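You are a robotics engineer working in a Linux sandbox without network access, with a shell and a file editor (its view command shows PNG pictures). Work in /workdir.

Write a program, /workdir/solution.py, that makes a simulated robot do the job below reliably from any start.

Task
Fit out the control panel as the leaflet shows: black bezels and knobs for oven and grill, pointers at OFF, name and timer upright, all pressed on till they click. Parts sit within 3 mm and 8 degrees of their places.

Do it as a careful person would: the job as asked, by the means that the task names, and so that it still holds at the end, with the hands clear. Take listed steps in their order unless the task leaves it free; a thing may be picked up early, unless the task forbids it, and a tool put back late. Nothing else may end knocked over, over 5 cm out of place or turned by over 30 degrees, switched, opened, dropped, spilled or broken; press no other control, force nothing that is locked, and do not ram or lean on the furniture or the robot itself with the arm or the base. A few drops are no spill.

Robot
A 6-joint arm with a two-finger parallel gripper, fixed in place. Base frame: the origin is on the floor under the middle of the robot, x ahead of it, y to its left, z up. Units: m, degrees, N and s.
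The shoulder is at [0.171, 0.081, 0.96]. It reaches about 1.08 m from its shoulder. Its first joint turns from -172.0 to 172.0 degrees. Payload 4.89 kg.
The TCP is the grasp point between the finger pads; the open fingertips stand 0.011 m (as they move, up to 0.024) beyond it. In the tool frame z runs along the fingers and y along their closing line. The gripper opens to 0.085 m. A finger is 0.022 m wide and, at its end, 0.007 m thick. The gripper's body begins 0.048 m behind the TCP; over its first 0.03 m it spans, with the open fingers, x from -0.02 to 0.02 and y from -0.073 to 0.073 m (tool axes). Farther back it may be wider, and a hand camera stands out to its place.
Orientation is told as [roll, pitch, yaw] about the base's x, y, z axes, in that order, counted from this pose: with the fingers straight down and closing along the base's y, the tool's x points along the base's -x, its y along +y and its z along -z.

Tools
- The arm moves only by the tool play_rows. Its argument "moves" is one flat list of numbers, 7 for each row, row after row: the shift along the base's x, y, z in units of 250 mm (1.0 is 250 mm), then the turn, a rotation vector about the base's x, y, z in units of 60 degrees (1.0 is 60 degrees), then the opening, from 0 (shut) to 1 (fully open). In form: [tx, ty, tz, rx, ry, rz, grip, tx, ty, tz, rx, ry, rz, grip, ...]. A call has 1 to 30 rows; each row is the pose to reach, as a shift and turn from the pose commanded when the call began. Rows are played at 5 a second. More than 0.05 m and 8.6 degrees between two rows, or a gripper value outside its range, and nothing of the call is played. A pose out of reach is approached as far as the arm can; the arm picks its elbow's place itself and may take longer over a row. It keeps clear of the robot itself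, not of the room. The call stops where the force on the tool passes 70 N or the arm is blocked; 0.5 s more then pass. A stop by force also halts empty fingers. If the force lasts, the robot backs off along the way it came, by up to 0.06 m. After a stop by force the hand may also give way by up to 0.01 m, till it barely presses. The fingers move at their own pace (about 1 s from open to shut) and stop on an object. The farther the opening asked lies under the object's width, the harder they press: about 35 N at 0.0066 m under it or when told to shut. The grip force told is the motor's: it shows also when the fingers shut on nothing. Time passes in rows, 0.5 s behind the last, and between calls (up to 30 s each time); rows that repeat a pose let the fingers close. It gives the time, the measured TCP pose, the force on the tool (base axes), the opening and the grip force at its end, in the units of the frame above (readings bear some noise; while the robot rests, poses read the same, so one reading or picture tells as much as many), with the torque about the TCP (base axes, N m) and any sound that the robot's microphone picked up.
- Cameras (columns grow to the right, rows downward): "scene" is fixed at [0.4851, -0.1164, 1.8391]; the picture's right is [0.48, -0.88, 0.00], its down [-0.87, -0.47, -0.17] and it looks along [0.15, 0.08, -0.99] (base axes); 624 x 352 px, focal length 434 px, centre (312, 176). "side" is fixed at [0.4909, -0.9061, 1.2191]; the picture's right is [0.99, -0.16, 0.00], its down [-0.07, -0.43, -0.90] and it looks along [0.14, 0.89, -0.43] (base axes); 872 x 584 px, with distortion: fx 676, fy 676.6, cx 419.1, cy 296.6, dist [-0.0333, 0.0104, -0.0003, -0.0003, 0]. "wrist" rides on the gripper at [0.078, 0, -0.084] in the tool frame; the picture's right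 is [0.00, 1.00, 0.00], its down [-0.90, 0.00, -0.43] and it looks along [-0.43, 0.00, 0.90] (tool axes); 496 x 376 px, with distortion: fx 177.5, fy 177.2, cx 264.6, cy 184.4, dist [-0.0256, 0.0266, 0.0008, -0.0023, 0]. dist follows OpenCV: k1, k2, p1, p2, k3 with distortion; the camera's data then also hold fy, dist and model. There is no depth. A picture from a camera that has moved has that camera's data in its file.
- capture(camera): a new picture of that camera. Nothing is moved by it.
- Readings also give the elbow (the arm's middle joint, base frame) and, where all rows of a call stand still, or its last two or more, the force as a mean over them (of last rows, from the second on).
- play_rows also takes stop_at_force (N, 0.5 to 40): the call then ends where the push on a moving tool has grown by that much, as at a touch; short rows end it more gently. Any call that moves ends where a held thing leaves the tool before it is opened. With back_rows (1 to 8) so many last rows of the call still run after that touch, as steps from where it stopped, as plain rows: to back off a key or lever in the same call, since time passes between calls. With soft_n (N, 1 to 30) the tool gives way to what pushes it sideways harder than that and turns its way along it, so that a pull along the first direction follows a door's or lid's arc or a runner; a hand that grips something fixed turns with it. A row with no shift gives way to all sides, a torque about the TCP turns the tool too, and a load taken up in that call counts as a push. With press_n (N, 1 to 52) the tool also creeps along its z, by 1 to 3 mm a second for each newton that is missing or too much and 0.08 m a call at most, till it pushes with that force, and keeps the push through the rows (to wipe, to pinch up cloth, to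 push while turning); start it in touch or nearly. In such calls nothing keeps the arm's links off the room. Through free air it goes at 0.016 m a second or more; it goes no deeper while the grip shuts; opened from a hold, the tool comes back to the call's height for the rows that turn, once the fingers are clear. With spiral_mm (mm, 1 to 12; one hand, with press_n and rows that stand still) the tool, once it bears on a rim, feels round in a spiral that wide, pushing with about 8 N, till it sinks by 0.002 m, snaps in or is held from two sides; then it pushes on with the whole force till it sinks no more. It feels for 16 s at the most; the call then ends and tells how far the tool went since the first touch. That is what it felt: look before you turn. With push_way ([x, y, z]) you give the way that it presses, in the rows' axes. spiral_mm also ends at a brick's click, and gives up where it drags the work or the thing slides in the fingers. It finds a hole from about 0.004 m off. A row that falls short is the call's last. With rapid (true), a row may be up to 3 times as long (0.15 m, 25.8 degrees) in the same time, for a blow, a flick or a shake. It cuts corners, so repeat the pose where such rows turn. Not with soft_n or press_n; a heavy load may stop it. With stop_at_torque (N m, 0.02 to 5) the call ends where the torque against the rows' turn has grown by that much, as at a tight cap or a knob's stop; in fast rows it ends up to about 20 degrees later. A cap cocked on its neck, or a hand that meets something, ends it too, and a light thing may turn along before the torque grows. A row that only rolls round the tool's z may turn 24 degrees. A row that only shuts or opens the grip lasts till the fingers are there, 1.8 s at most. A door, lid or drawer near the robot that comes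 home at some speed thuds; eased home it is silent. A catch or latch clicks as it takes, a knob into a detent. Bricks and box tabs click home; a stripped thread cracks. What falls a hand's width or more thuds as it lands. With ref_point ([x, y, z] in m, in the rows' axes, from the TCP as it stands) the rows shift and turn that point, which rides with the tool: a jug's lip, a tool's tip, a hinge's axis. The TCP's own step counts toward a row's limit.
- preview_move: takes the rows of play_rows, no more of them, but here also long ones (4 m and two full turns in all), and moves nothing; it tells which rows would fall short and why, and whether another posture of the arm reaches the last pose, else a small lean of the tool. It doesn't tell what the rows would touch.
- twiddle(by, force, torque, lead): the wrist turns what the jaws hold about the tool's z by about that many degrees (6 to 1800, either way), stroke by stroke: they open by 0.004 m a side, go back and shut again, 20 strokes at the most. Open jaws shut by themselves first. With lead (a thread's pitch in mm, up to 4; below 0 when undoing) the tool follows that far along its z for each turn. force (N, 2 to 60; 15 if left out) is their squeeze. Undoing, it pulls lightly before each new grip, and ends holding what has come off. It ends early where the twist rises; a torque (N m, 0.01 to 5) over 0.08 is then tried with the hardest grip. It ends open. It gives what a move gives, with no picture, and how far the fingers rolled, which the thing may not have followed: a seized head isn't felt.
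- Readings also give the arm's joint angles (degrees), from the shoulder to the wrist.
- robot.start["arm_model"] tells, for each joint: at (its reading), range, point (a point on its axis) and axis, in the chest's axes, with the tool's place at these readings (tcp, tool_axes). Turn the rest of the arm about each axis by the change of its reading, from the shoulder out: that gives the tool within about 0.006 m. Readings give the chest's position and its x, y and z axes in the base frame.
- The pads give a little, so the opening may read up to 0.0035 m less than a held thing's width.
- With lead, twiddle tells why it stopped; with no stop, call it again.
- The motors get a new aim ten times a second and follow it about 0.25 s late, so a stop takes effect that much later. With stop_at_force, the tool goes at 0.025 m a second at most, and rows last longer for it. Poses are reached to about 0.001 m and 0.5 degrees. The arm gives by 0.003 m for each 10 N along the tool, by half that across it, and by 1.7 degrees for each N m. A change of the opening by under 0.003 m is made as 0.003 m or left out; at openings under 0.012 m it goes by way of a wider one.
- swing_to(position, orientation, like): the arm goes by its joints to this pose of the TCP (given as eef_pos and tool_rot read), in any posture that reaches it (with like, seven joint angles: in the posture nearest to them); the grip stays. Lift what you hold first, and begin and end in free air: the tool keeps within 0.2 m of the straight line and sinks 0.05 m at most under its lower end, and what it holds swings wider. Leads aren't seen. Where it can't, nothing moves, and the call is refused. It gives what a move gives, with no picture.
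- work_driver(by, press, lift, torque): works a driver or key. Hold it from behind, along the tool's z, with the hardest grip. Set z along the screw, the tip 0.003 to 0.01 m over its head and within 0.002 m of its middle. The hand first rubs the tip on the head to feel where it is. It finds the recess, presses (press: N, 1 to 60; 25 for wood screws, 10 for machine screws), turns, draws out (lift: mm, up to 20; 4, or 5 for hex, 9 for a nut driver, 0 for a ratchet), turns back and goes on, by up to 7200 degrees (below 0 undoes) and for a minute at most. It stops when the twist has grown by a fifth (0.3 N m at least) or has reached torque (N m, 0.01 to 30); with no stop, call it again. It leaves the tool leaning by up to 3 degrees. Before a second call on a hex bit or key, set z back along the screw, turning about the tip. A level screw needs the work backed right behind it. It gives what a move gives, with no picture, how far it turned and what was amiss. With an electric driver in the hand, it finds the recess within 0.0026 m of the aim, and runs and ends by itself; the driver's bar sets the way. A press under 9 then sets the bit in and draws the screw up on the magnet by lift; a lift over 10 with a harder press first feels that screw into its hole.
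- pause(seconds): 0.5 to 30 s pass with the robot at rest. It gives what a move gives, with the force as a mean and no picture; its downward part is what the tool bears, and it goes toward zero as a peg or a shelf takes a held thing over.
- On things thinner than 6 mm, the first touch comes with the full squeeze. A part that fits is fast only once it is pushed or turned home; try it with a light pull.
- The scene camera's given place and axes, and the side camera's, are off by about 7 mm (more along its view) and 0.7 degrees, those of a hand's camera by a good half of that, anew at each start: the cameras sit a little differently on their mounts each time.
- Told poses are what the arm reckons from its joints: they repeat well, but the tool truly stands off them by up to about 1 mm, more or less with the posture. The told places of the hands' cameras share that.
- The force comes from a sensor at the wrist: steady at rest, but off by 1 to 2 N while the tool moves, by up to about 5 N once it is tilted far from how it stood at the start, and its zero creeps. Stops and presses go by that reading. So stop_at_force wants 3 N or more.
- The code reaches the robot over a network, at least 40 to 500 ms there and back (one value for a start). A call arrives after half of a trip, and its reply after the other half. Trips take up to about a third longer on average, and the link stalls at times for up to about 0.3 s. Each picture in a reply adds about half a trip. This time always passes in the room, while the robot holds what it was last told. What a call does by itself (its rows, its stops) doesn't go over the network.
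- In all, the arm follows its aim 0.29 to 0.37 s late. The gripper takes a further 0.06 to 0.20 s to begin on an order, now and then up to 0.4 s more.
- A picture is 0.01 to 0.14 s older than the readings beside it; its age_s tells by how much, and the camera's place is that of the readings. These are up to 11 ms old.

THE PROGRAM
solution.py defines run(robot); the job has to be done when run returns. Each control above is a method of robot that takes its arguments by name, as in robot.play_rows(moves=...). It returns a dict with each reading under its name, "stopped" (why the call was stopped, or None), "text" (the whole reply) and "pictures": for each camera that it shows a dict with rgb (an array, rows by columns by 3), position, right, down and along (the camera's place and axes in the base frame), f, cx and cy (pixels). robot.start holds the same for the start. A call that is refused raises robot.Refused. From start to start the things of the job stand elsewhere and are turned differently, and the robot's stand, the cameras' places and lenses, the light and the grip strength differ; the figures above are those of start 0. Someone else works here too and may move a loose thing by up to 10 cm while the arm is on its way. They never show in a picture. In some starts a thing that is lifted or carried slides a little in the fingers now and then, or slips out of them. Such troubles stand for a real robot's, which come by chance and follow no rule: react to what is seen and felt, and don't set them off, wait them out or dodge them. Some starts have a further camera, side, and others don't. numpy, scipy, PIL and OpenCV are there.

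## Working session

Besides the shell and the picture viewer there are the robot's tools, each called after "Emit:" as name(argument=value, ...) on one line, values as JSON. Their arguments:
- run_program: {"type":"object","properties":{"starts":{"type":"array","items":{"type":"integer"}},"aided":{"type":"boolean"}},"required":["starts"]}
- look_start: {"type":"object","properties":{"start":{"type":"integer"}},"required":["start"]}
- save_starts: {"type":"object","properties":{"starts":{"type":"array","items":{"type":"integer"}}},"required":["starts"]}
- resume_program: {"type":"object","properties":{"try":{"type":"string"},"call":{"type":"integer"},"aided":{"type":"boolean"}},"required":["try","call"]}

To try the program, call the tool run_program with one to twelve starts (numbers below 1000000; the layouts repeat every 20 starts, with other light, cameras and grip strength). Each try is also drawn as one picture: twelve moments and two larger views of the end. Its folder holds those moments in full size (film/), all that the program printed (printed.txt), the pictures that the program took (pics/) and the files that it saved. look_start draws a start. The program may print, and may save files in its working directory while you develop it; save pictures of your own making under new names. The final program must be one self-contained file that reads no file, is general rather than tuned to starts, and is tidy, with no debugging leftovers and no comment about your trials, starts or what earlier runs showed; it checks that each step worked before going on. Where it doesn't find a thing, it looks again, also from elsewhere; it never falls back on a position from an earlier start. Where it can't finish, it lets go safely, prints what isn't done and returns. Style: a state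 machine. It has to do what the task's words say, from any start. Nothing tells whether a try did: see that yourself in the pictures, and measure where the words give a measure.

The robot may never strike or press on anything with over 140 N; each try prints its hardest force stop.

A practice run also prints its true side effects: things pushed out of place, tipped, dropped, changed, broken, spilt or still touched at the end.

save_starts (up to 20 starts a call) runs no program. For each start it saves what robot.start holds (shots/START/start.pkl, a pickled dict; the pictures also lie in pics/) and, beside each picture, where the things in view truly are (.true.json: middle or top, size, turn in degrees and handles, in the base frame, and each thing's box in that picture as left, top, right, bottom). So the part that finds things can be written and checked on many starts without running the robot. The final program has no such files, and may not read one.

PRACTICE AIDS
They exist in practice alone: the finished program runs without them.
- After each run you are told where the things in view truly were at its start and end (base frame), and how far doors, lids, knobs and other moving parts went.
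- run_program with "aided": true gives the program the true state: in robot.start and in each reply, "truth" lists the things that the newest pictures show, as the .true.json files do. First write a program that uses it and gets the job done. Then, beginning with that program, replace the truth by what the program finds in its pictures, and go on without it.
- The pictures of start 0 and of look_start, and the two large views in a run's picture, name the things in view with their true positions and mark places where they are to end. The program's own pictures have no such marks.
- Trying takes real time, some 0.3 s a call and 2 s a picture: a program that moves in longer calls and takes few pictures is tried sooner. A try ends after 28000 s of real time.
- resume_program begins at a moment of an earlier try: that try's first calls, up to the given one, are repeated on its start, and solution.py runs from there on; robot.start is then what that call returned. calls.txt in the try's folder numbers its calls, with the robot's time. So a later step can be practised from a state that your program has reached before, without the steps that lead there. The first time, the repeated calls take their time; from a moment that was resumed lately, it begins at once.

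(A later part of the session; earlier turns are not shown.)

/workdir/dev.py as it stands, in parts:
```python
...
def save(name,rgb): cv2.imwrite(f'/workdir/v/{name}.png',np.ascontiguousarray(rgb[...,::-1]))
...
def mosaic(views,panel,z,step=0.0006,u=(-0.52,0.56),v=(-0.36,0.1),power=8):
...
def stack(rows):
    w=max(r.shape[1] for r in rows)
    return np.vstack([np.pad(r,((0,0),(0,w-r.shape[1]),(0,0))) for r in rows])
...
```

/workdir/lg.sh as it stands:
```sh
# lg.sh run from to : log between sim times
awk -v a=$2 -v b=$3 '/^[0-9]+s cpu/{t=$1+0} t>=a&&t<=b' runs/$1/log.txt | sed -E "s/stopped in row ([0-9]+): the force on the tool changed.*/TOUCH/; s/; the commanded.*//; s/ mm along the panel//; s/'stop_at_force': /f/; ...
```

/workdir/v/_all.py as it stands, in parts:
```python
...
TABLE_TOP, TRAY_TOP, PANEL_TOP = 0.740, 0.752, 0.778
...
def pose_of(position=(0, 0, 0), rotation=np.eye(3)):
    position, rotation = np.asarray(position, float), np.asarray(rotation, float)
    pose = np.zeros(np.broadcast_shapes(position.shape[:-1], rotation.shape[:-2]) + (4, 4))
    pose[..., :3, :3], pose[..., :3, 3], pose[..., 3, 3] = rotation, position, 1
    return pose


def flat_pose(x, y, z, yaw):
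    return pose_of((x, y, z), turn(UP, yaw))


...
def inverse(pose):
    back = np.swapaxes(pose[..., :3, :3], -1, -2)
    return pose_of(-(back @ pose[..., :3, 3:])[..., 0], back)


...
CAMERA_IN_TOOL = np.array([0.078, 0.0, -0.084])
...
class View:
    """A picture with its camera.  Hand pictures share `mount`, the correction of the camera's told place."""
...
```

Emit:
run_program(starts=[69,72,61,66,68,70])

```text
start 69: the program ran to its end; ended at 1047 s after 527 calls; force stops 0; side effects: none; picture: runs/011_start69/film.png
truly, at the start (base frame, m): blue control panel middle [0.814, -0.103, 0.77], turned -90.0 degrees; brass bezel middle [0.554, 0.293, 0.756], turned 125.0 degrees; brass bezel middle [0.593, 0.197, 0.756], turned -89.0 degrees; brass bezel middle [0.596, 0.029, 0.756], turned -89.0 degrees; brass bezel middle [0.63, -0.053, 0.756], turned -47.0 degrees; brass bezel middle [0.704, 0.295, 0.756], turned 130.0 degrees; black bezel middle [0.594, 0.113, 0.756], turned -89.0 degrees; black bezel middle [0.691, 0.193, 0.756], turned -93.0 degrees; timer module middle [0.674, -0.333, 0.763], turned -90.0 degrees; brass pointer knob middle [0.597, -0.176, 0.766], turned -70.0 degrees; brass pointer knob middle [0.599, -0.355, 0.766], turned -63.0 degrees; brass pointer knob middle [0.575, -0.423, 0.766], turned 102.0 degrees; brass pointer knob middle [0.675, -0.177, 0.766], turned -100.0 degrees; brass pointer knob middle [0.699, -0.255, 0.766], turned 93.0 degrees; black pointer knob middle [0.597, -0.26, 0.766], turned -55.0 degrees; black pointer knob middle [0.597, -0.513, 0.766], turned -110.0 degrees
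truly, at the end (base frame, m): blue control panel middle [0.814, -0.103, 0.77], turned -91.0 degrees; brass bezel middle [0.794, 0.087, 0.782], turned 68.0 degrees; brass bezel middle [0.792, -0.123, 0.782], turned -108.0 degrees; brass bezel middle [0.792, -0.053, 0.782], turned -130.0 degrees; brass bezel middle [0.793, 0.017, 0.782], turned -67.0 degrees; brass bezel middle [0.794, 0.157, 0.782], turned 154.0 degrees; black bezel middle [0.79, -0.363, 0.782], turned -122.0 degrees; black bezel middle [0.791, -0.292, 0.782], turned -150.0 degrees; timer module middle [0.838, -0.209, 0.777], turned -91.0 degrees; brass pointer knob middle [0.795, 0.087, 0.801], turned -90.0 degrees; brass pointer knob middle [0.793, -0.123, 0.801], turned -90.0 degrees; brass pointer knob middle [0.796, 0.157, 0.801], turned -90.0 degrees; brass pointer knob middle [0.794, -0.053, 0.801], turned -91.0 degrees; brass pointer knob middle [0.794, 0.017, 0.801], turned -91.0 degrees; black pointer knob middle [0.791, -0.363, 0.801], turned -91.0 degrees; black pointer knob middle [0.792, -0.293, 0.801], turned -90.0 degrees
2s cpu1 SURVEY 
1043s cpu213 LEAVE 
undone [] tries [3, 1, 1, 2, 1, 1, 1, 1, 1, 1, 1, 1, 1, 1, 1, 1, 1, 1, 1, 1] rss 408

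start 72: the program ran to its end; ended at 1047 s after 536 calls; force stops 0; side effects: none; picture: runs/011_start72/film.png
truly, at the start (base frame, m): blue control panel middle [0.926, -0.066, 0.77], turned -91.0 degrees; brass bezel middle [0.682, 0.326, 0.756], turned -85.0 degrees; brass bezel middle [0.689, 0.243, 0.756], turned -85.0 degrees; brass bezel middle [0.702, 0.075, 0.756], turned -85.0 degrees; brass bezel middle [0.708, -0.009, 0.756], turned -85.0 degrees; brass bezel middle [0.783, 0.311, 0.756], turned -48.0 degrees; black bezel middle [0.664, 0.165, 0.756], turned -89.0 degrees; black bezel middle [0.79, 0.223, 0.756], turned -179.0 degrees; timer module middle [0.788, -0.284, 0.763], turned 140.0 degrees; brass pointer knob middle [0.719, -0.108, 0.766], turned -162.0 degrees; brass pointer knob middle [0.697, -0.295, 0.766], turned -125.0 degrees; brass pointer knob middle [0.661, -0.397, 0.766], turned 75.0 degrees; brass pointer knob middle [0.794, -0.095, 0.766], turned -126.0 degrees; brass pointer knob middle [0.774, -0.2, 0.766], turned -160.0 degrees; black pointer knob middle [0.697, -0.21, 0.766], turned -55.0 degrees; black pointer knob middle [0.693, -0.513, 0.762], turned 137.0 degrees
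truly, at the end (base frame, m): blue control panel middle [0.926, -0.066, 0.77], turned -91.0 degrees; brass bezel middle [0.905, -0.015, 0.782], turned -151.0 degrees; brass bezel middle [0.908, 0.125, 0.782], turned -56.0 degrees; brass bezel middle [0.904, -0.085, 0.782], turned -97.0 degrees; brass bezel middle [0.906, 0.055, 0.782], turned -125.0 degrees; brass bezel middle [0.909, 0.195, 0.782], turned -15.0 degrees; black bezel middle [0.9, -0.325, 0.782], turned -124.0 degrees; black bezel middle [0.901, -0.256, 0.782], turned 118.0 degrees; timer module middle [0.949, -0.171, 0.777], turned -91.0 degrees; brass pointer knob middle [0.908, 0.054, 0.801], turned -91.0 degrees; brass pointer knob middle [0.907, -0.016, 0.801], turned -91.0 degrees; brass pointer knob middle [0.909, 0.124, 0.801], turned -91.0 degrees; brass pointer knob middle [0.91, 0.194, 0.801], turned -91.0 degrees; brass pointer knob middle [0.905, -0.086, 0.801], turned -91.0 degrees; black pointer knob middle [0.901, -0.326, 0.801], turned -91.0 degrees; black pointer knob middle [0.902, -0.255, 0.801], turned -89.0 degrees
2s cpu1 SURVEY 
1042s cpu222 LEAVE 
undone [] tries [1, 1, 1, 2, 4, 1, 1, 1, 1, 1, 1, 1, 1, 1, 1, 1, 1, 1, 1, 1] rss 404

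start 61: the program ran to its end; ended at 1273 s after 557 calls; force stops 0; side effects: none; picture: runs/011_start61/film.png
truly, at the start (base frame, m): blue control panel middle [0.839, -0.071, 0.77], turned -88.0 degrees; brass bezel middle [0.596, 0.323, 0.756], turned -90.0 degrees; brass bezel middle [0.596, 0.239, 0.756], turned -90.0 degrees; brass bezel middle [0.596, 0.071, 0.756], turned -90.0 degrees; brass bezel middle [0.611, -0.031, 0.756], turned 70.0 degrees; brass bezel middle [0.674, 0.323, 0.756], turned -90.0 degrees; black bezel middle [0.62, 0.148, 0.756], turned 86.0 degrees; black bezel middle [0.674, 0.239, 0.756], turned -90.0 degrees; timer module middle [0.626, -0.283, 0.763], turned 111.0 degrees; brass pointer knob middle [0.597, -0.126, 0.766], turned -70.0 degrees; brass pointer knob middle [0.548, -0.303, 0.763], turned -84.0 degrees; brass pointer knob middle [0.594, -0.371, 0.766], turned -111.0 degrees; brass pointer knob middle [0.675, -0.127, 0.766], turned -100.0 degrees; brass pointer knob middle [0.699, -0.206, 0.766], turned 69.0 degrees; black pointer knob middle [0.608, -0.206, 0.766], turned -122.0 degrees; black pointer knob middle [0.589, -0.495, 0.766], turned 141.0 degrees
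truly, at the end (base frame, m): blue control panel middle [0.839, -0.071, 0.77], turned -88.0 degrees; brass bezel middle [0.817, -0.092, 0.782], turned -116.0 degrees; brass bezel middle [0.813, 0.048, 0.782], turned -142.0 degrees; brass bezel middle [0.815, -0.022, 0.782], turned -119.0 degrees; brass bezel middle [0.809, 0.188, 0.782], turned 135.0 degrees; brass bezel middle [0.81, 0.118, 0.782], turned -143.0 degrees; black bezel middle [0.825, -0.332, 0.782], turned 59.0 degrees; black bezel middle [0.823, -0.262, 0.782], turned -89.0 degrees; timer module middle [0.867, -0.175, 0.777], turned -88.0 degrees; brass pointer knob middle [0.819, -0.091, 0.801], turned -88.0 degrees; brass pointer knob middle [0.81, 0.188, 0.801], turned -88.0 degrees; brass pointer knob middle [0.812, 0.118, 0.801], turned -88.0 degrees; brass pointer knob middle [0.816, -0.022, 0.801], turned -88.0 degrees; brass pointer knob middle [0.814, 0.048, 0.801], turned -88.0 degrees; black pointer knob middle [0.824, -0.261, 0.801], turned -88.0 degrees; black pointer knob middle [0.826, -0.331, 0.801], turned -88.0 degrees
3s cpu1 SURVEY 
487s cpu119 SEARCH black bezel at 260
1138s cpu206 SEARCH brass knob at -190
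1268s cpu218 LEAVE 
undone [] tries [3, 1, 1, 1, 1, 2, 1, 1, 1, 1, 1, 1, 1, 1, 1, 1, 1, 1, 2, 1] rss 423

start 66: the program ran to its end; ended at 983 s after 553 calls; force stops 0; side effects: none; picture: runs/011_start66/film.png
truly, at the start (base frame, m): blue control panel middle [0.832, -0.197, 0.77], turned -91.0 degrees; brass bezel middle [0.559, 0.24, 0.756], turned -155.0 degrees; brass bezel middle [0.581, 0.128, 0.756], turned -179.0 degrees; brass bezel middle [0.596, -0.029, 0.756], turned -90.0 degrees; brass bezel middle [0.596, -0.113, 0.756], turned -90.0 degrees; brass bezel middle [0.699, 0.257, 0.756], turned -143.0 degrees; black bezel middle [0.596, 0.055, 0.756], turned -90.0 degrees; black bezel middle [0.674, 0.139, 0.756], turned -90.0 degrees; timer module middle [0.674, -0.383, 0.763], turned -90.0 degrees; brass pointer knob middle [0.597, -0.226, 0.766], turned -70.0 degrees; brass pointer knob middle [0.578, -0.38, 0.766], turned 103.0 degrees; brass pointer knob middle [0.597, -0.478, 0.766], turned -30.0 degrees; brass pointer knob middle [0.675, -0.227, 0.766], turned -100.0 degrees; brass pointer knob middle [0.675, -0.3, 0.766], turned -160.0 degrees; black pointer knob middle [0.597, -0.31, 0.766], turned -55.0 degrees; black pointer knob middle [0.575, -0.557, 0.766], turned -119.0 degrees
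truly, at the end (base frame, m): blue control panel middle [0.832, -0.197, 0.77], turned -91.0 degrees; brass bezel middle [0.814, -0.006, 0.782], turned 148.0 degrees; brass bezel middle [0.812, -0.076, 0.782], turned 142.0 degrees; brass bezel middle [0.81, -0.216, 0.782], turned -106.0 degrees; brass bezel middle [0.811, -0.146, 0.782], turned -116.0 degrees; brass bezel middle [0.816, 0.064, 0.782], turned 157.0 degrees; black bezel middle [0.805, -0.386, 0.782], turned -122.0 degrees; black bezel middle [0.803, -0.456, 0.782], turned -143.0 degrees; timer module middle [0.854, -0.302, 0.777], turned -91.0 degrees; brass pointer knob middle [0.816, -0.006, 0.801], turned -92.0 degrees; brass pointer knob middle [0.818, 0.064, 0.801], turned -92.0 degrees; brass pointer knob middle [0.814, -0.076, 0.801], turned -91.0 degrees; brass pointer knob middle [0.812, -0.146, 0.801], turned -91.0 degrees; brass pointer knob middle [0.811, -0.216, 0.801], turned -91.0 degrees; black pointer knob middle [0.804, -0.456, 0.801], turned -92.0 degrees; black pointer knob middle [0.806, -0.386, 0.801], turned -92.0 degrees
3s cpu1 SURVEY 
231s cpu87 SEARCH red lamp at 260
576s cpu153 SEARCH brass bezel at -190
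979s cpu206 LEAVE 
undone [] tries [2, 1, 3, 1, 1, 1, 1, 1, 1, 1, 2, 1, 1, 1, 1, 1, 1, 1, 1, 1] rss 406

start 68: the program ran to its end; ended at 934 s after 509 calls; force stops 0; side effects: none; picture: runs/011_start68/film.png
truly, at the start (base frame, m): blue control panel middle [0.979, -0.014, 0.77], turned -90.0 degrees; brass bezel middle [0.722, 0.384, 0.756], turned 159.0 degrees; brass bezel middle [0.746, 0.289, 0.756], turned -90.0 degrees; brass bezel middle [0.746, 0.121, 0.756], turned -90.0 degrees; brass bezel middle [0.746, 0.037, 0.756], turned -90.0 degrees; brass bezel middle [0.846, 0.402, 0.756], turned -138.0 degrees; black bezel middle [0.702, 0.207, 0.754], turned 76.0 degrees; black bezel middle [0.824, 0.289, 0.756], turned -90.0 degrees; timer module middle [0.848, -0.252, 0.763], turned 137.0 degrees; brass pointer knob middle [0.752, -0.06, 0.766], turned -171.0 degrees; brass pointer knob middle [0.743, -0.233, 0.766], turned 138.0 degrees; brass pointer knob middle [0.743, -0.33, 0.766], turned -32.0 degrees; brass pointer knob middle [0.831, -0.083, 0.766], turned -102.0 degrees; brass pointer knob middle [0.827, -0.156, 0.766], turned -162.0 degrees; black pointer knob middle [0.75, -0.163, 0.766], turned -57.0 degrees; black pointer knob middle [0.727, -0.437, 0.766], turned 50.0 degrees
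truly, at the end (base frame, m): blue control panel middle [0.979, -0.014, 0.77], turned -90.0 degrees; brass bezel middle [0.957, 0.176, 0.782], turned 162.0 degrees; brass bezel middle [0.957, 0.037, 0.782], turned -146.0 degrees; brass bezel middle [0.957, 0.107, 0.782], turned -130.0 degrees; brass bezel middle [0.956, -0.033, 0.782], turned -103.0 degrees; brass bezel middle [0.958, 0.246, 0.782], turned -129.0 degrees; black bezel middle [0.955, -0.203, 0.782], turned -75.0 degrees; black bezel middle [0.955, -0.273, 0.782], turned -128.0 degrees; timer module middle [1.003, -0.119, 0.777], turned -90.0 degrees; brass pointer knob middle [0.959, 0.246, 0.801], turned -90.0 degrees; brass pointer knob middle [0.958, -0.034, 0.801], turned -90.0 degrees; brass pointer knob middle [0.958, 0.106, 0.801], turned -90.0 degrees; brass pointer knob middle [0.958, 0.036, 0.801], turned -90.0 degrees; brass pointer knob middle [0.959, 0.176, 0.801], turned -90.0 degrees; black pointer knob middle [0.956, -0.274, 0.801], turned -90.0 degrees; black pointer knob middle [0.957, -0.204, 0.801], turned -91.0 degrees
2s cpu1 SURVEY 
930s cpu178 LEAVE 
undone [] tries [1, 1, 2, 1, 2, 1, 1, 1, 1, 1, 1, 1, 1, 1, 1, 1, 1, 1, 1, 1] rss 407

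start 70: the program ran to its end; ended at 1106 s after 565 calls; force stops 0; side effects: none; picture: runs/011_start70/film.png
truly, at the start (base frame, m): blue control panel middle [0.839, -0.066, 0.77], turned -89.0 degrees; brass bezel middle [0.588, 0.355, 0.756], turned -114.0 degrees; brass bezel middle [0.596, 0.239, 0.756], turned -90.0 degrees; brass bezel middle [0.631, 0.071, 0.756], turned 41.0 degrees; brass bezel middle [0.596, -0.013, 0.756], turned -90.0 degrees; brass bezel middle [0.689, 0.354, 0.756], turned 110.0 degrees; black bezel middle [0.568, 0.162, 0.756], turned -144.0 degrees; black bezel middle [0.674, 0.239, 0.756], turned -90.0 degrees; timer module middle [0.671, -0.284, 0.763], turned -89.0 degrees; brass pointer knob middle [0.592, -0.129, 0.766], turned -69.0 degrees; brass pointer knob middle [0.594, -0.298, 0.766], turned -124.0 degrees; brass pointer knob middle [0.559, -0.381, 0.766], turned -175.0 degrees; brass pointer knob middle [0.674, -0.119, 0.766], turned 164.0 degrees; brass pointer knob middle [0.69, -0.191, 0.766], turned -117.0 degrees; black pointer knob middle [0.595, -0.202, 0.766], turned 57.0 degrees; black pointer knob middle [0.577, -0.5, 0.766], turned -3.0 degrees
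truly, at the end (base frame, m): blue control panel middle [0.839, -0.066, 0.77], turned -89.0 degrees; brass bezel middle [0.815, 0.054, 0.782], turned 174.0 degrees; brass bezel middle [0.817, -0.086, 0.782], turned -110.0 degrees; brass bezel middle [0.812, 0.194, 0.782], turned 75.0 degrees; brass bezel middle [0.816, -0.016, 0.782], turned -120.0 degrees; brass bezel middle [0.814, 0.124, 0.782], turned 53.0 degrees; black bezel middle [0.821, -0.326, 0.782], turned -177.0 degrees; black bezel middle [0.82, -0.256, 0.782], turned -140.0 degrees; timer module middle [0.865, -0.171, 0.777], turned -89.0 degrees; brass pointer knob middle [0.815, 0.123, 0.801], turned -89.0 degrees; brass pointer knob middle [0.818, -0.086, 0.801], turned -89.0 degrees; brass pointer knob middle [0.816, 0.054, 0.801], turned -89.0 degrees; brass pointer knob middle [0.817, -0.016, 0.801], turned -90.0 degrees; brass pointer knob middle [0.814, 0.193, 0.801], turned -90.0 degrees; black pointer knob middle [0.821, -0.256, 0.801], turned -89.0 degrees; black pointer knob middle [0.822, -0.326, 0.801], turned -89.0 degrees
2s cpu1 SURVEY 
501s cpu122 SEARCH brass bezel at -120
528s cpu130 SEARCH brass bezel at -120
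569s cpu142 SEARCH brass bezel at -120
954s cpu194 SEARCH brass knob at -120
1102s cpu214 LEAVE 
undone [] tries [1, 1, 1, 1, 1, 1, 1, 1, 1, 4, 1, 1, 1, 1, 1, 1, 1, 2, 1, 1] rss 429
```

```bash
cd /workdir && ls runs/011_start69/ | grep -v '^d0' && ls runs/011_start69/film && ls runs/011_start69/pics | tail -4 && python3 -c "
from PIL import Image; import glob
for f in sorted(glob.glob('runs/011_start69/film/*'))[-3:]+['runs/011_start69/film.png']: print(f, Image.open(f).size)"
```

```text
bench.pkl
calls.txt
film
film.png
log.txt
pics
printed.txt
solution.py
views.pkl
00_0s.png
01_23s.png
02_59s.png
03_119s.png
04_189s.png
05_241s.png
06_339s.png
07_424s.png
08_601s.png
09_742s.png
10_976s.png
11_1047s.png
574_wrist.json
574_wrist.png
576_wrist.json
576_wrist.png
runs/011_start69/film/09_742s.png (640, 400)
runs/011_start69/film/10_976s.png (640, 400)
runs/011_start69/film/11_1047s.png (640, 400)
runs/011_start69/film.png (1280, 1000)
```

View /workdir/runs/011_start69/film.png

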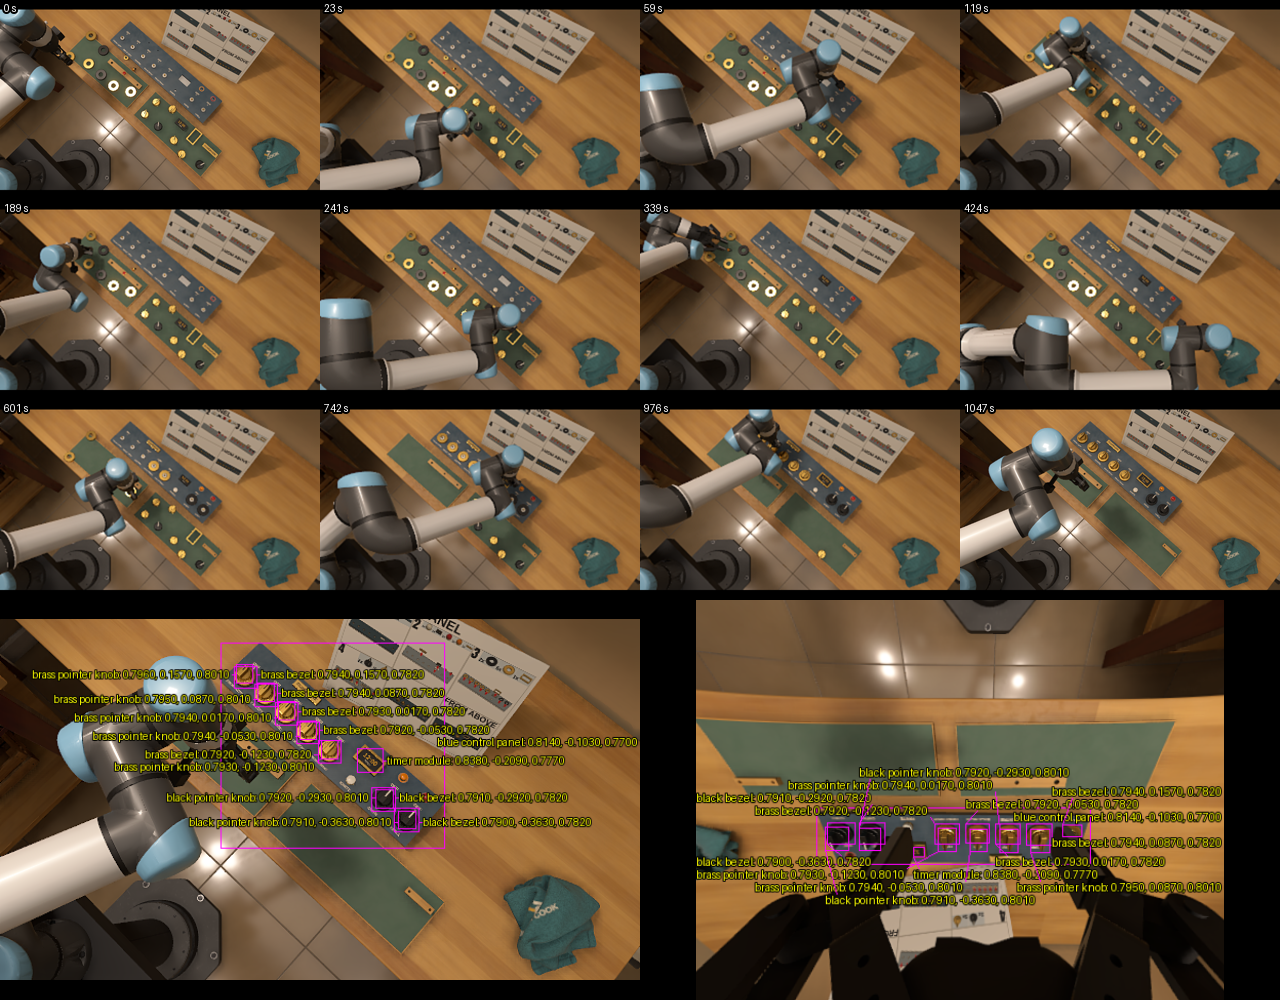

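```bash
cd /workdir && cat runs/011_start69/pics/576_wrist.json | head -c 900; echo; cat src/20_view.py | sed -n 1,85p; cat src/30_panel.py | sed -n 1,97p
```

```text
{"position": [0.7505, -0.4442, 0.961], "right": [0.9999, -0.0121, -0.0047], "down": [-0.0089, -0.9018, 0.432], "along": [-0.0094, -0.432, -0.9018], "f": 177.5, "cx": 264.6, "cy": 184.4, "fy": 177.2, "dist": [-0.0256, 0.0266, 0.0008, -0.0023, 0], "model": "radial", "age_s": 0.114}

# ---------------------------------------------------------------- pictures

class View:
    """A picture with its camera.  Hand pictures share `mount`, the correction of the camera's told place."""

    def __init__(self, picture, tool=None, opening=0.0, mount=None):
        self.rgb = np.ascontiguousarray(picture["rgb"], np.uint8)
        axes = np.array([picture["right"], picture["down"], picture["along"]], float).T
        self.told = pose_of(picture["position"], Rotation.from_matrix(axes).as_matrix())
        self.focal = np.array([picture["f"], picture.get("fy", picture["f"])], float)
        self.centre = np.array([picture["cx"], picture["cy"]], float) - 0.5
        self.dist = np.array(picture.get("dist", np.zeros(5)), float)
        self.tool, self.opening, self.mount = tool, opening, mount
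        self.cover = None

    @property
    def camera(self):
        return self.told if self.mount is None else self.told @ self.mount

    def project(self, points, camera=None):
        """Pixels of world points; points far outside the field of view land off the picture."""
        local = apply(inverse(self.camera if camera is None else camera), points)
        depth = np.maximum(local[..., 2], 1e-6)
        x, y = np.clip(local[..., 0] / depth, -3, 3), np.clip(local[..., 1] / depth, -3, 3)
        k1, k2, p1, p2, k3 = self.dist
        r2 = x * x + y * y
        radial = 1 + r2 * (k1 + r2 * (k2 + r2 * k3))
        bent = np.stack([x * radial + 2 * p1 * x * y + p2 * (r2 + 2 * x * x),
                         y * radial + p1 * (r2 + 2 * y * y) + 2 * p2 * x * y], -1)
        return bent * self.focal + self.centre

    def hand_cover(self):
        """Mask of the pixels in which the hand shows."""
        if self.cover is None:
            self.cover = np.zeros(self.rgb.shape[:2], np.uint8)
            for solid in hand_solids(self.opening) if self.tool is not None else []:
                points = apply(self.tool, ((solid[:, None] + solid[None]) / 2).reshape(-1, 3))
                corners = np.round(np.clip(self.project(points), -2000, 2000)).astype(np.int32)
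                cv2.fillConvexPoly(self.cover, cv2.convexHull(corners), 1)
            self.cover = cv2.dilate(self.cover, np.ones((7, 7), np.uint8))
            self.cover[:2], self.cover[-2:], self.cover[:, :2], self.cover[:, -2:] = 1, 1, 1, 1
        return self.cover

    def sample(self, points):
        """Colours at a grid of world points, and whether each of them is in clear sight."""
        pixels = np.clip(self.project(points), -9, 2000).astype(np.float32)
        colours = cv2.remap(self.rgb, pixels, None, cv2.INTER_CUBIC, borderMode=cv2.BORDER_REPLICATE)
        return colours, cv2.remap(self.hand_cover(), pixels, None, cv2.INTER_NEAREST, borderValue=1) == 0


def plane_grid(pose, half_x, half_y, step):
    """World points on the xy plane of a pose: rows run along its y, columns along its x."""
    nx, ny = round(half_x / step), round(half_y / step)
    x, y = np.meshgrid(np.arange(-nx, nx + 1) * step, np.arange(-ny, ny + 1) * step)
    return apply(pose, np.stack([x, y, 0 * x], -1))


def find_rectangle(evidence, grid, size, yaws, band):
    """Pose and score of the rectangle that has the most evidence just inside its border and the least outside."""
    step = float(np.linalg.norm(grid[0, 1] - grid[0, 0]))
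    reach = size[0] / 2 + band + 0.02
    best = (-np.inf, None)
    for yaw in yaws:
        local = np.abs(plane_grid(flat_pose(0, 0, 0, -yaw), reach, reach, step))
        outside = np.maximum(local[..., 0] - size[0] / 2, local[..., 1] - size[1] / 2)
        kernel = -np.sin(math.pi * np.clip(outside / band, -1, 1))
        score = cv2.filter2D(evidence, -1, np.float32(kernel / np.abs(kernel).sum()))
        spot = np.unravel_index(score.argmax(), score.shape)
        if score[spot] > best[0]:
            best = (score[spot], flat_pose(*grid[spot], yaw))
    return best[1], best[0]


def colour_evidence(views, grid, test):
    """Mean vote of the views, from -1 to 1, that a grid point has a colour."""
    total, count = np.zeros(grid.shape[:2], np.float32), np.zeros(grid.shape[:2], np.float32)
    for view in views:
        colours, seen = view.sample(grid)
        colours = colours.astype(np.float32)
        seen &= colours.sum(-1) > 90
        total += np.clip(test(*np.moveaxis(colours / (colours.sum(-1, keepdims=True) + 1), -1, 0)), -1, 1) * seen
        count += seen
    return total / np.maximum(count, 1)


# ---------------------------------------------------------------- the panel and the camera's calibration

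PANEL_SIZE = (0.598, 0.140)
SPINDLES = np.array([-260, -190, -120, -50, 20, 190, 260]) * MM
SPINDLE_ROW = -21.8 * MM
BUTTON_HOLE, TIMER_POCKET = (105, -39.4), (105, 25.6)  # mm
PRINT_HEIGHT = 0.3 * MM
# The white print as (x, y, half width, half height) in the panel's frame: ticks, OFFs, names.
PRINT = np.array([(x, 10.0, 1.2, 3.0) for x in SPINDLES / MM] +
                 [(x - 0.9, 19.6, 11.0, 4.0) for x in SPINDLES / MM] +
                 [(-120.0, -58.0, 19.5, 3.5), (103.7, -58.0, 16.0, 3.5), (190.4, -58.0, 14.0, 3.5),
                  (258.4, -58.0, 14.0, 3.5)]) * MM
LONG_PRINT = np.array([(x, -58.0, 27.0, 3.5) for x in (-260, -190, -50, 20)]) * MM


def find_panel(views):
    """Rough pose of the blue panel, or None."""
    grid = plane_grid(flat_pose(0.8, 0, PANEL_TOP, 0), 0.5, 0.7, 0.005)
    blue = colour_evidence(views, grid, lambda r, g, b: np.minimum(b - g + 0.045, b - r + 0.11) / 0.03)
    pose, score = find_rectangle(blue, grid, PANEL_SIZE, range(-115, -64), 0.04)
    return pose if score > 0.4 else None


def read_print(view, panel, search):
    """Where the pieces of print show in a view: (index into PRINT, pixel) for those in clear sight."""
    step, half_x, half_y = 0.5 * MM, 0.33, 0.10
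    plane = panel @ pose_of((0, 0, PRINT_HEIGHT))
    grid = plane_grid(plane, half_x, half_y, step)
    colours, seen = view.sample(grid)
    rays = grid - view.camera[:3, 3]
    seen &= np.linalg.norm(rays, axis=-1) ** 2 < 0.42 * -rays[..., 2]
    red = np.ascontiguousarray(colours[..., 0])
    ground = cv2.medianBlur(red, 41).astype(np.float32)
    white = (red - ground) / (ground + 8) * seen

    def window(x, y, half_width, half_height):
        return (slice(max(0, round((y - half_height + half_y) / step)), round((y + half_height + half_y) / step) + 1),
                slice(max(0, round((x - half_width + half_x) / step)), round((x + half_width + half_x) / step) + 1))

    layout = np.zeros_like(white)
    for piece in np.vstack([PRINT, LONG_PRINT]):
        layout[window(*piece)] = 1
    layout -= cv2.blur(layout, (21, 21))
    n = round(search / step)
    match = cv2.matchTemplate(np.clip(white, 0, 0.6), layout[n:-n, n:-n], cv2.TM_CCORR)
    shift = (np.array(np.unravel_index(match.argmax(), match.shape))[::-1] - n) * step
    found = []
    for index, (x, y, half_width, half_height) in enumerate(PRINT):
        spot = expected = np.array([x, y]) + shift
        for _ in range(4):
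            rows, columns = window(*spot, half_width + 3.5 * MM, half_height + 1.7 * MM)
            patch = white[rows, columns]
            if not seen[rows, columns].all() or patch.max() < 0.15 or patch.min() < -0.45:
                break
            weights = np.clip(patch - 0.15 * patch.max(), 0, None)
            moments = cv2.moments(weights)
            spot = np.array([columns.start + moments["m10"] / moments["m00"],
                             rows.start + moments["m01"] / moments["m00"]]) * step - (half_x, half_y)
        else:
            clean_border = np.concatenate([weights[:, 0], weights[:, -1]]).mean() < 0.05 * weights.max()
            if clean_border and np.linalg.norm(spot - expected) < min(search, 5 * MM):
                found.append((index, view.project(apply(plane, [*spot, 0]))))
    return found


def fit_panel(views, panel, searches, mount=None):
    """Refine the panel's pose on its print, and with it `mount` (in place) if that is given.

    Returns the pose and the number of sightings that agree with it."""
    marks = np.column_stack([PRINT[:, :2], np.full(len(PRINT), PRINT_HEIGHT)])
    agreeing = 0
    for search in searches:
        sightings = [(view, read_print(view, panel, search)) for view in views]
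        sightings = [(view, [i for i, _ in found], np.array([p for _, p in found]))
                     for view, found in sightings if len(found) >= 2]
        if not sightings:
            return panel, 0

        def unpack(x):
            change = np.eye(4) if mount is None else pose_of(x[3:6], Rotation.from_rotvec(x[6:]).as_matrix())
            return panel @ flat_pose(x[0], x[1], 0, math.degrees(x[2])), change

        def misfit(x):
            pose, change = unpack(x)
            errors = [(view.project(apply(pose, marks[indices]), view.camera @ change) - pixels).ravel()
                      for view, indices, pixels in sightings]
            return np.concatenate(errors + [x * 10])

        fit = least_squares(misfit, np.zeros(3 if mount is None else 9), loss="cauchy", f_scale=search / 0.012,
                            x_scale=MM)
        panel, change = unpack(fit.x)
        if mount is not None:
            mount[:] = mount @ change
        agreeing = int((np.linalg.norm(fit.fun[:-len(fit.x)].reshape(-1, 2), axis=1) < 1.0).sum())
    return panel, agreeing
```

```bash
cd /workdir && cat > chk.py <<'EOF'
# rectified end state of the panel from the last wrist pictures of each run
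from dev import *
import os
from PIL import Image
rows=[]
for d in sys.argv[1:]:
    fs=sorted(glob.glob(f'runs/{d}/pics/*_wrist.json'),key=lambda f:int(os.path.basename(f).split('_')[0]))
    def load(f):
        p=json.load(open(f)); p['rgb']=np.array(Image.open(f[:-4]+'png').convert('RGB'))
        v=View(p); cam=v.told; R=np.array([(0,1,0),(-0.9,0,-0.43),(-0.43,0,0.9)]).T; R=Rotation.from_matrix(R).as_matrix()
        v.tool=cam@inverse(pose_of(CAMERA_IN_TOOL,R)); v.opening=0.085; return v
    V=[load(f) for f in fs[-9:]]
    a,b=V[0].told[:3,3],V[-1].told[:3,3]; yaw=math.degrees(math.atan2(b[1]-a[1],b[0]-a[0]))
    panel=flat_pose(*((a+b)/2)[:2],PANEL_TOP,yaw)@pose_of((0,0.06,0))
    im=mosaic(V,panel,PANEL_TOP+0.009,0.0005,(-0.31,0.31),(-0.075,0.08)).copy()
    im=np.clip(im*(150/np.percentile(im,85)),0,255).astype(np.uint8)
    cv2.putText(im,d,(5,18),0,0.6,(255,255,0),2); rows.append(im)
save('a',stack(rows))
EOF
export OMP_NUM_THREADS=1; python3 chk.py 011_start69 011_start72 011_start61 && cp v/a.png v/b.png && python3 chk.py 011_start66 011_start68 011_start70
```

```text
(no output)
```

View /workdir/v/b.png

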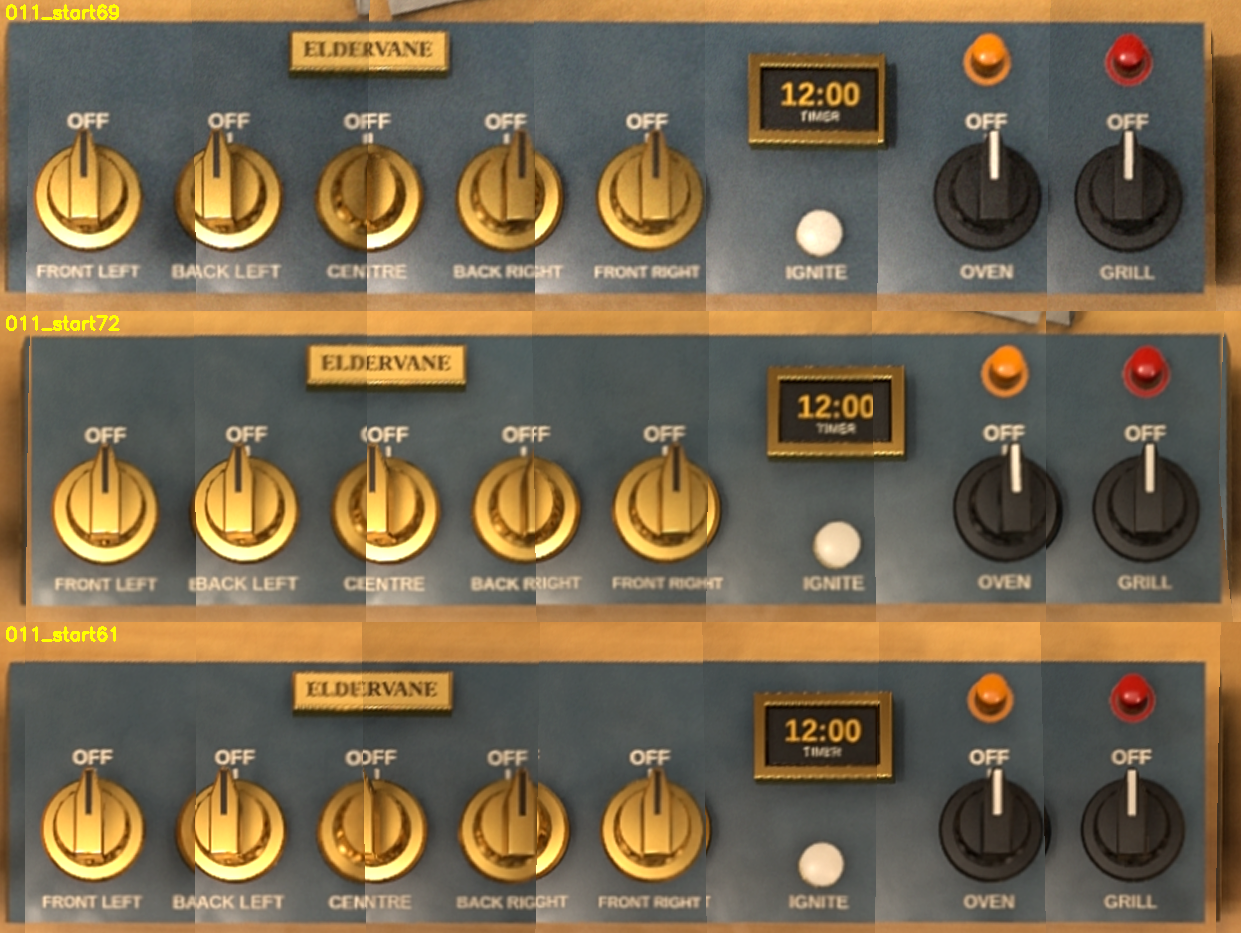

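View /workdir/v/a.png

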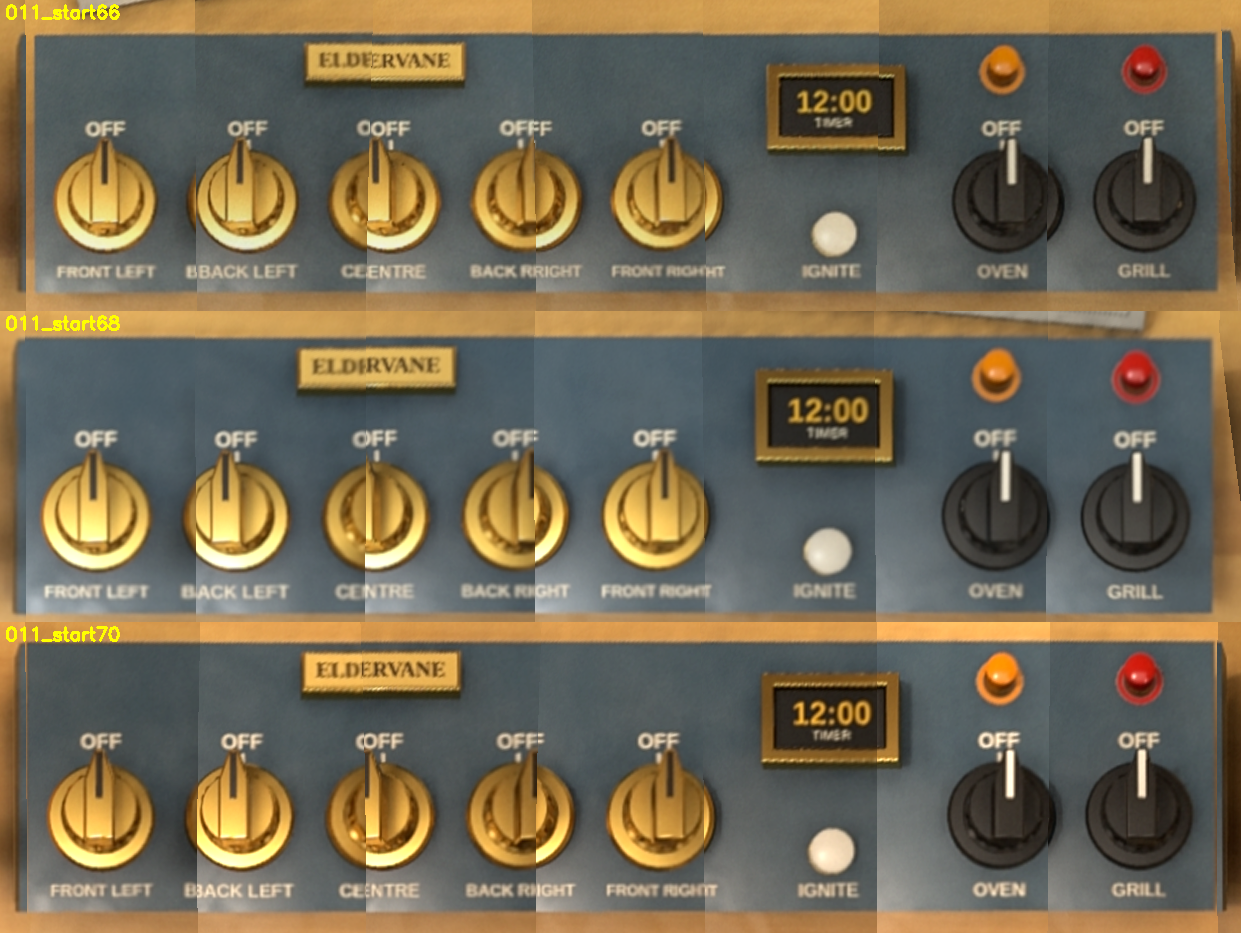

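```bash
cd /workdir && f(){ bash lg.sh 011_start$1 $2 $3 | grep -v "^    call [0-9]*  err.*w [0-9.]* $" | cut -c1-170; echo ---; }; f 61 465 520; f 61 1115 1160; f 66 190 275; f 66 560 600
```

```text
476s cpu115 CHOOSE black bezel at 260
476s cpu116 LOOK black bezel at 260 rss364
    still black bezel 0.00 0.21 1.5
487s cpu119 SEARCH black bezel at 260
    still brass bezel 0.78 0.70 0.63
    still brass bezel 0.92 0.76 0.88
    still brass bezel 0.94 0.82 1.4
    still black bezel 0.83 0.67 1.0
    still black bezel 0.72 0.68 1.4
505s cpu127 CHOOSE black bezel at 260
505s cpu128 LOOK black bezel at 260 rss376
    still black bezel 0.81 0.67 0.57
    still black bezel 0.80 0.67 0.42
    part black bezel (619.2 147.4 756.5) tilt 0.00 yaw 28.9 0.78 0.68 True True d008_look_black_bezel.png
---
1123s cpu206 GRASP brass knob at -190 pinch0 cost0.9 lean0>0 open25 rise0.0
    call 9 {f7} err (-0.06 0.28 0.01) 0.45 F (-0.30 0.00 -1.5) w 24.8 
1133s cpu206 LIFT brass knob at -190
    call 5 {f12} err (0.10 -0.30 -0.30) 0.14 F (-0.90 -0.10 -1.6) w 13.3 
1135s cpu206 CARRY brass knob at -190
    call 16  err (-139.6 -316.1 25.1) 14.4 F (-0.20 0.00 -1.2) w 0.00 stopped in row 7: the held thing left the tool
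1138s cpu206 SEARCH brass knob at -190
1153s cpu212 CHOOSE brass knob at -190
1153s cpu212 LOOK brass knob at -190 rss398
    still brass knob 0.84 0.59 1.6
    part brass knob (640.1 -283.6 766.1) tilt 0.00 yaw -105.0 0.87 0.56 True True d022_look_brass_knob.png
---
190s cpu76 CHOOSE timer at 105
190s cpu78 LOOK red lamp at 260 rss356
    still red lamp 0.47 0.37 1.1
    part red lamp (748.7 55.4 747.9) tilt 90.0 yaw 142.9 0.48 0.40 True True d004_look_red_lamp.png
200s cpu85 GRASP red lamp at 260 pinch1 cost9.0 lean7>8 open16 REST
    call 11 {f7} err (0.50 -0.13 -0.15) 0.32 F (0.00 -0.20 -0.20) w 16.0 
212s cpu85 LIFT red lamp at 260
    call 5 {f12} err (-0.20 0.10 0.20) 0.00 F (0.10 -0.60 -0.60) w 8.1 
214s cpu85 CARRY red lamp at 260
218s cpu85 SET_DOWN red lamp at 260
    call 15 {f4} err (-0.26 -0.14 2.1) 0.18 F (0.50 -0.40 1.0) w 8.1 TOUCH
224s cpu85 CHOOSE red lamp at 260
224s cpu86 LOOK red lamp at 260 rss359
    still brass bezel 0.90 0.62 0.53
    still black bezel 0.75 0.71 0.56
    still red lamp 0.66 0.44 1.2
231s cpu87 SEARCH red lamp at 260
    still brass bezel 0.77 0.71 1.0
    still brass bezel 0.84 0.75 0.92
    still brass bezel 0.83 0.64 0.30
    still black bezel 0.76 0.70 0.74
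242s cpu95 CHOOSE red lamp at 260
242s cpu96 LOOK red lamp at 260 rss364
    still brass bezel 0.89 0.63 0.44
    still black bezel 0.75 0.70 0.45
    still red lamp 0.66 0.37 1.0
    part red lamp (651.1 205.2 759.9) tilt 90.0 yaw -91.1 0.57 0.45 True True d005_look_red_lamp.png
257s cpu99 GRASP red lamp at 260 pinch0 cost4.2 lean53>38 open28 rise5.5
    call 8 {f7} err (0.55 0.24 0.20) 0.06 F (-0.90 1.2 -1.5) w 27.9 
264s cpu99 LIFT red lamp at 260
    call 5 {f12} err (-0.40 -0.20 -0.40) 0.06 F (-0.70 1.3 -2.2) w 14.8 
266s cpu99 CARRY red lamp at 260
271s cpu99 INSERT red lamp at 260
    call 9 {f5} err (0.28 0.15 3.1) 0.24 F (-0.90 -0.40 1.0) w 14.8 TOUCH
    call 6 {'press_n': 10, 'spiral_mm': 4} err (0.00 0.70 -4.7) 2.5 F (0.00 -1.9 2.8) w 14.8 stopped in row 6: it sank and bears again, or is held from two sides
    inserted (0.28 0.85 -1.6)
---
560s cpu153 GRASP brass bezel at -190 pinch0 cost1.4 lean0>0 open66 rise0.0
    call 9 {f7} err (0.24 -0.43 0.74) 0.21 F (0.30 -0.50 0.60) w 66.8 
572s cpu153 LIFT brass bezel at -190
    call 5 {f12} err (0.00 -0.10 -0.70) 0.00 F (0.40 -0.20 -0.10) w 52.0 
574s cpu153 CARRY brass bezel at -190
    call 11  err (-136.8 133.3 -0.05) 30.3 F (0.50 -1.1 0.40) w 17.5 stopped in row 6: the held thing left the tool
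576s cpu153 SEARCH brass bezel at -190
    still brass bezel 0.77 0.62 0.49
586s cpu160 CHOOSE brass bezel at -190
586s cpu162 LOOK brass bezel at -190 rss391
    still brass bezel 0.89 0.79 0.48
    part brass bezel (615.6 185.4 756.5) tilt 0.00 yaw -74.6 0.89 0.77 True True d014_look_brass_bezel.png
600s cpu167 GRASP brass bezel at -190 pinch0 cost1.4 lean0>0 open66 rise0.0
    call 9 {f7} err (0.15 -0.13 -0.66) 0.58 F (0.70 -0.90 0.70) w 66.4 
---
```

```bash
cd /workdir && f(){ bash lg.sh 011_start$1 $2 $3 | grep -v "^    call [0-9]*  err.*w [0-9.]* $" | cut -c1-170; echo ---; }; f 70 480 610; f 70 935 975; grep -h "GRASP" runs/011_start*/log.txt | grep "REST\|RESCUE" | cut -c1-140
```

```text
486s cpu122 GRASP brass bezel at -120 pinch0 cost1.4 lean0>0 open66 rise0.0
    call 9 {f7} err (0.05 0.30 0.04) 0.29 F (0.00 0.00 0.00) w 66.0 
496s cpu122 LIFT brass bezel at -120
    call 5 {f12} err (-0.30 0.10 -1.0) 0.10 F (0.40 -0.40 -1.1) w 52.4 
498s cpu122 CARRY brass bezel at -120
    call 7  err (-40.6 4.0 0.75) 8.7 F (0.30 0.40 -0.20) w 0.00 stopped in row 5: the held thing left the tool
501s cpu122 SEARCH brass bezel at -120
    still black bezel 0.20 0.66 9.7
514s cpu129 CHOOSE brass bezel at -120
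514s cpu130 PRESS brass bezel at -120
    call 18 {f4} err (0.31 0.06 -0.04) 0.16 F (0.20 -0.30 0.30) w 30.1 
528s cpu130 SEARCH brass bezel at -120
    still brass bezel 0.83 0.55 0.59
541s cpu135 CHOOSE brass bezel at -120
541s cpu136 LOOK brass bezel at -120 rss382
    still brass bezel 0.86 0.68 0.71
    part brass bezel (587.9 355.5 756.5) tilt 0.00 yaw 38.8 0.88 0.68 True True d011_look_brass_bezel.png
554s cpu141 GRASP brass bezel at -120 pinch0 cost1.4 lean0>0 open66 rise0.0
    call 8 {f7} err (0.11 0.15 0.44) 0.29 F (0.20 0.20 0.40) w 66.0 
566s cpu141 LIFT brass bezel at -120
    call 5 {f12} err (-0.40 -0.10 -0.40) 0.41 F (0.60 -0.40 -1.0) w 38.1 stopped in row 5: the held thing left the tool
569s cpu142 CARRY brass bezel at -120
569s cpu142 SEARCH brass bezel at -120
    still brass bezel 0.91 0.56 0.38
581s cpu149 CHOOSE brass bezel at -120
581s cpu150 LOOK brass bezel at -120 rss387
    still brass bezel 0.90 0.67 0.50
    part brass bezel (587.6 355.7 756.5) tilt 0.00 yaw 44.1 0.85 0.67 True True d012_look_brass_bezel.png
596s cpu155 GRASP brass bezel at -120 pinch0 cost1.4 lean0>0 open66 rise0.0
    call 9 {f7} err (0.05 0.08 0.34) 0.28 F (0.00 -0.50 -0.60) w 66.3 
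607s cpu155 LIFT brass bezel at -120
    call 5 {f12} err (-0.50 -0.30 -0.90) 0.10 F (0.70 -0.10 -1.5) w 53.3 
609s cpu155 CARRY brass bezel at -120
---
942s cpu194 GRASP brass knob at -120 pinch0 cost0.9 lean0>0 open25 rise0.0
    call 9 {f7} err (-0.20 -0.13 -0.19) 0.24 F (1.3 -0.10 -0.50) w 24.8 
951s cpu194 LIFT brass knob at -120
    call 5 {f12} err (0.40 -0.10 0.30) 0.00 F (-0.20 -0.20 -1.0) w 0.00 stopped in row 5: the held thing left the tool
954s cpu194 CARRY brass knob at -120
954s cpu194 SEARCH brass knob at -120
    still brass knob 0.81 0.60 1.1
967s cpu201 CHOOSE brass knob at -120
967s cpu202 LOOK brass knob at -120 rss413
    still brass knob 0.83 0.53 0.89
    part brass knob (558.7 -379.9 765.9) tilt 0.00 yaw -174.9 0.84 0.57 True True d021_look_brass_knob.png
---
129s cpu64 GRASP button at 105 mm along the panel pinch0 cost11.6 lean0>0 open30 REST
176s cpu79 GRASP button at 105 mm along the panel pinch0 cost7.9 lean53>37 open34 REST
98s cpu62 GRASP button at 105 mm along the panel pinch0 cost6.5 lean0>0 open34 REST
200s cpu85 GRASP red lamp at 260 mm along the panel pinch1 cost9.0 lean7>8 open16 REST
187s cpu74 GRASP red lamp at 260 mm along the panel pinch0 cost6.5 lean0>0 open28 REST
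296s cpu98 GRASP name plate at -120 mm along the panel pinch1 cost5.1 lean12>45 open85 REST
103s cpu64 GRASP button at 105 mm along the panel pinch0 cost11.2 lean0>0 open34 REST
140s cpu80 GRASP button at 105 mm along the panel pinch0 cost7.8 lean37>52 open34 REST
303s cpu115 GRASP orange lamp at 190 mm along the panel pinch5 cost12.5 lean0>0 open24 REST
222s cpu79 GRASP orange lamp at 190 mm along the panel pinch0 cost7.0 lean10>0 open28 REST
314s cpu102 GRASP name plate at -120 mm along the panel pinch1 cost10.6 lean0>0 open85 REST
350s cpu118 GRASP name plate at -120 mm along the panel pinch1 cost10.1 lean53>38 open85 REST
390s cpu134 GRASP name plate at -120 mm along the panel pinch1 cost5.0 lean45>45 open85 REST
```

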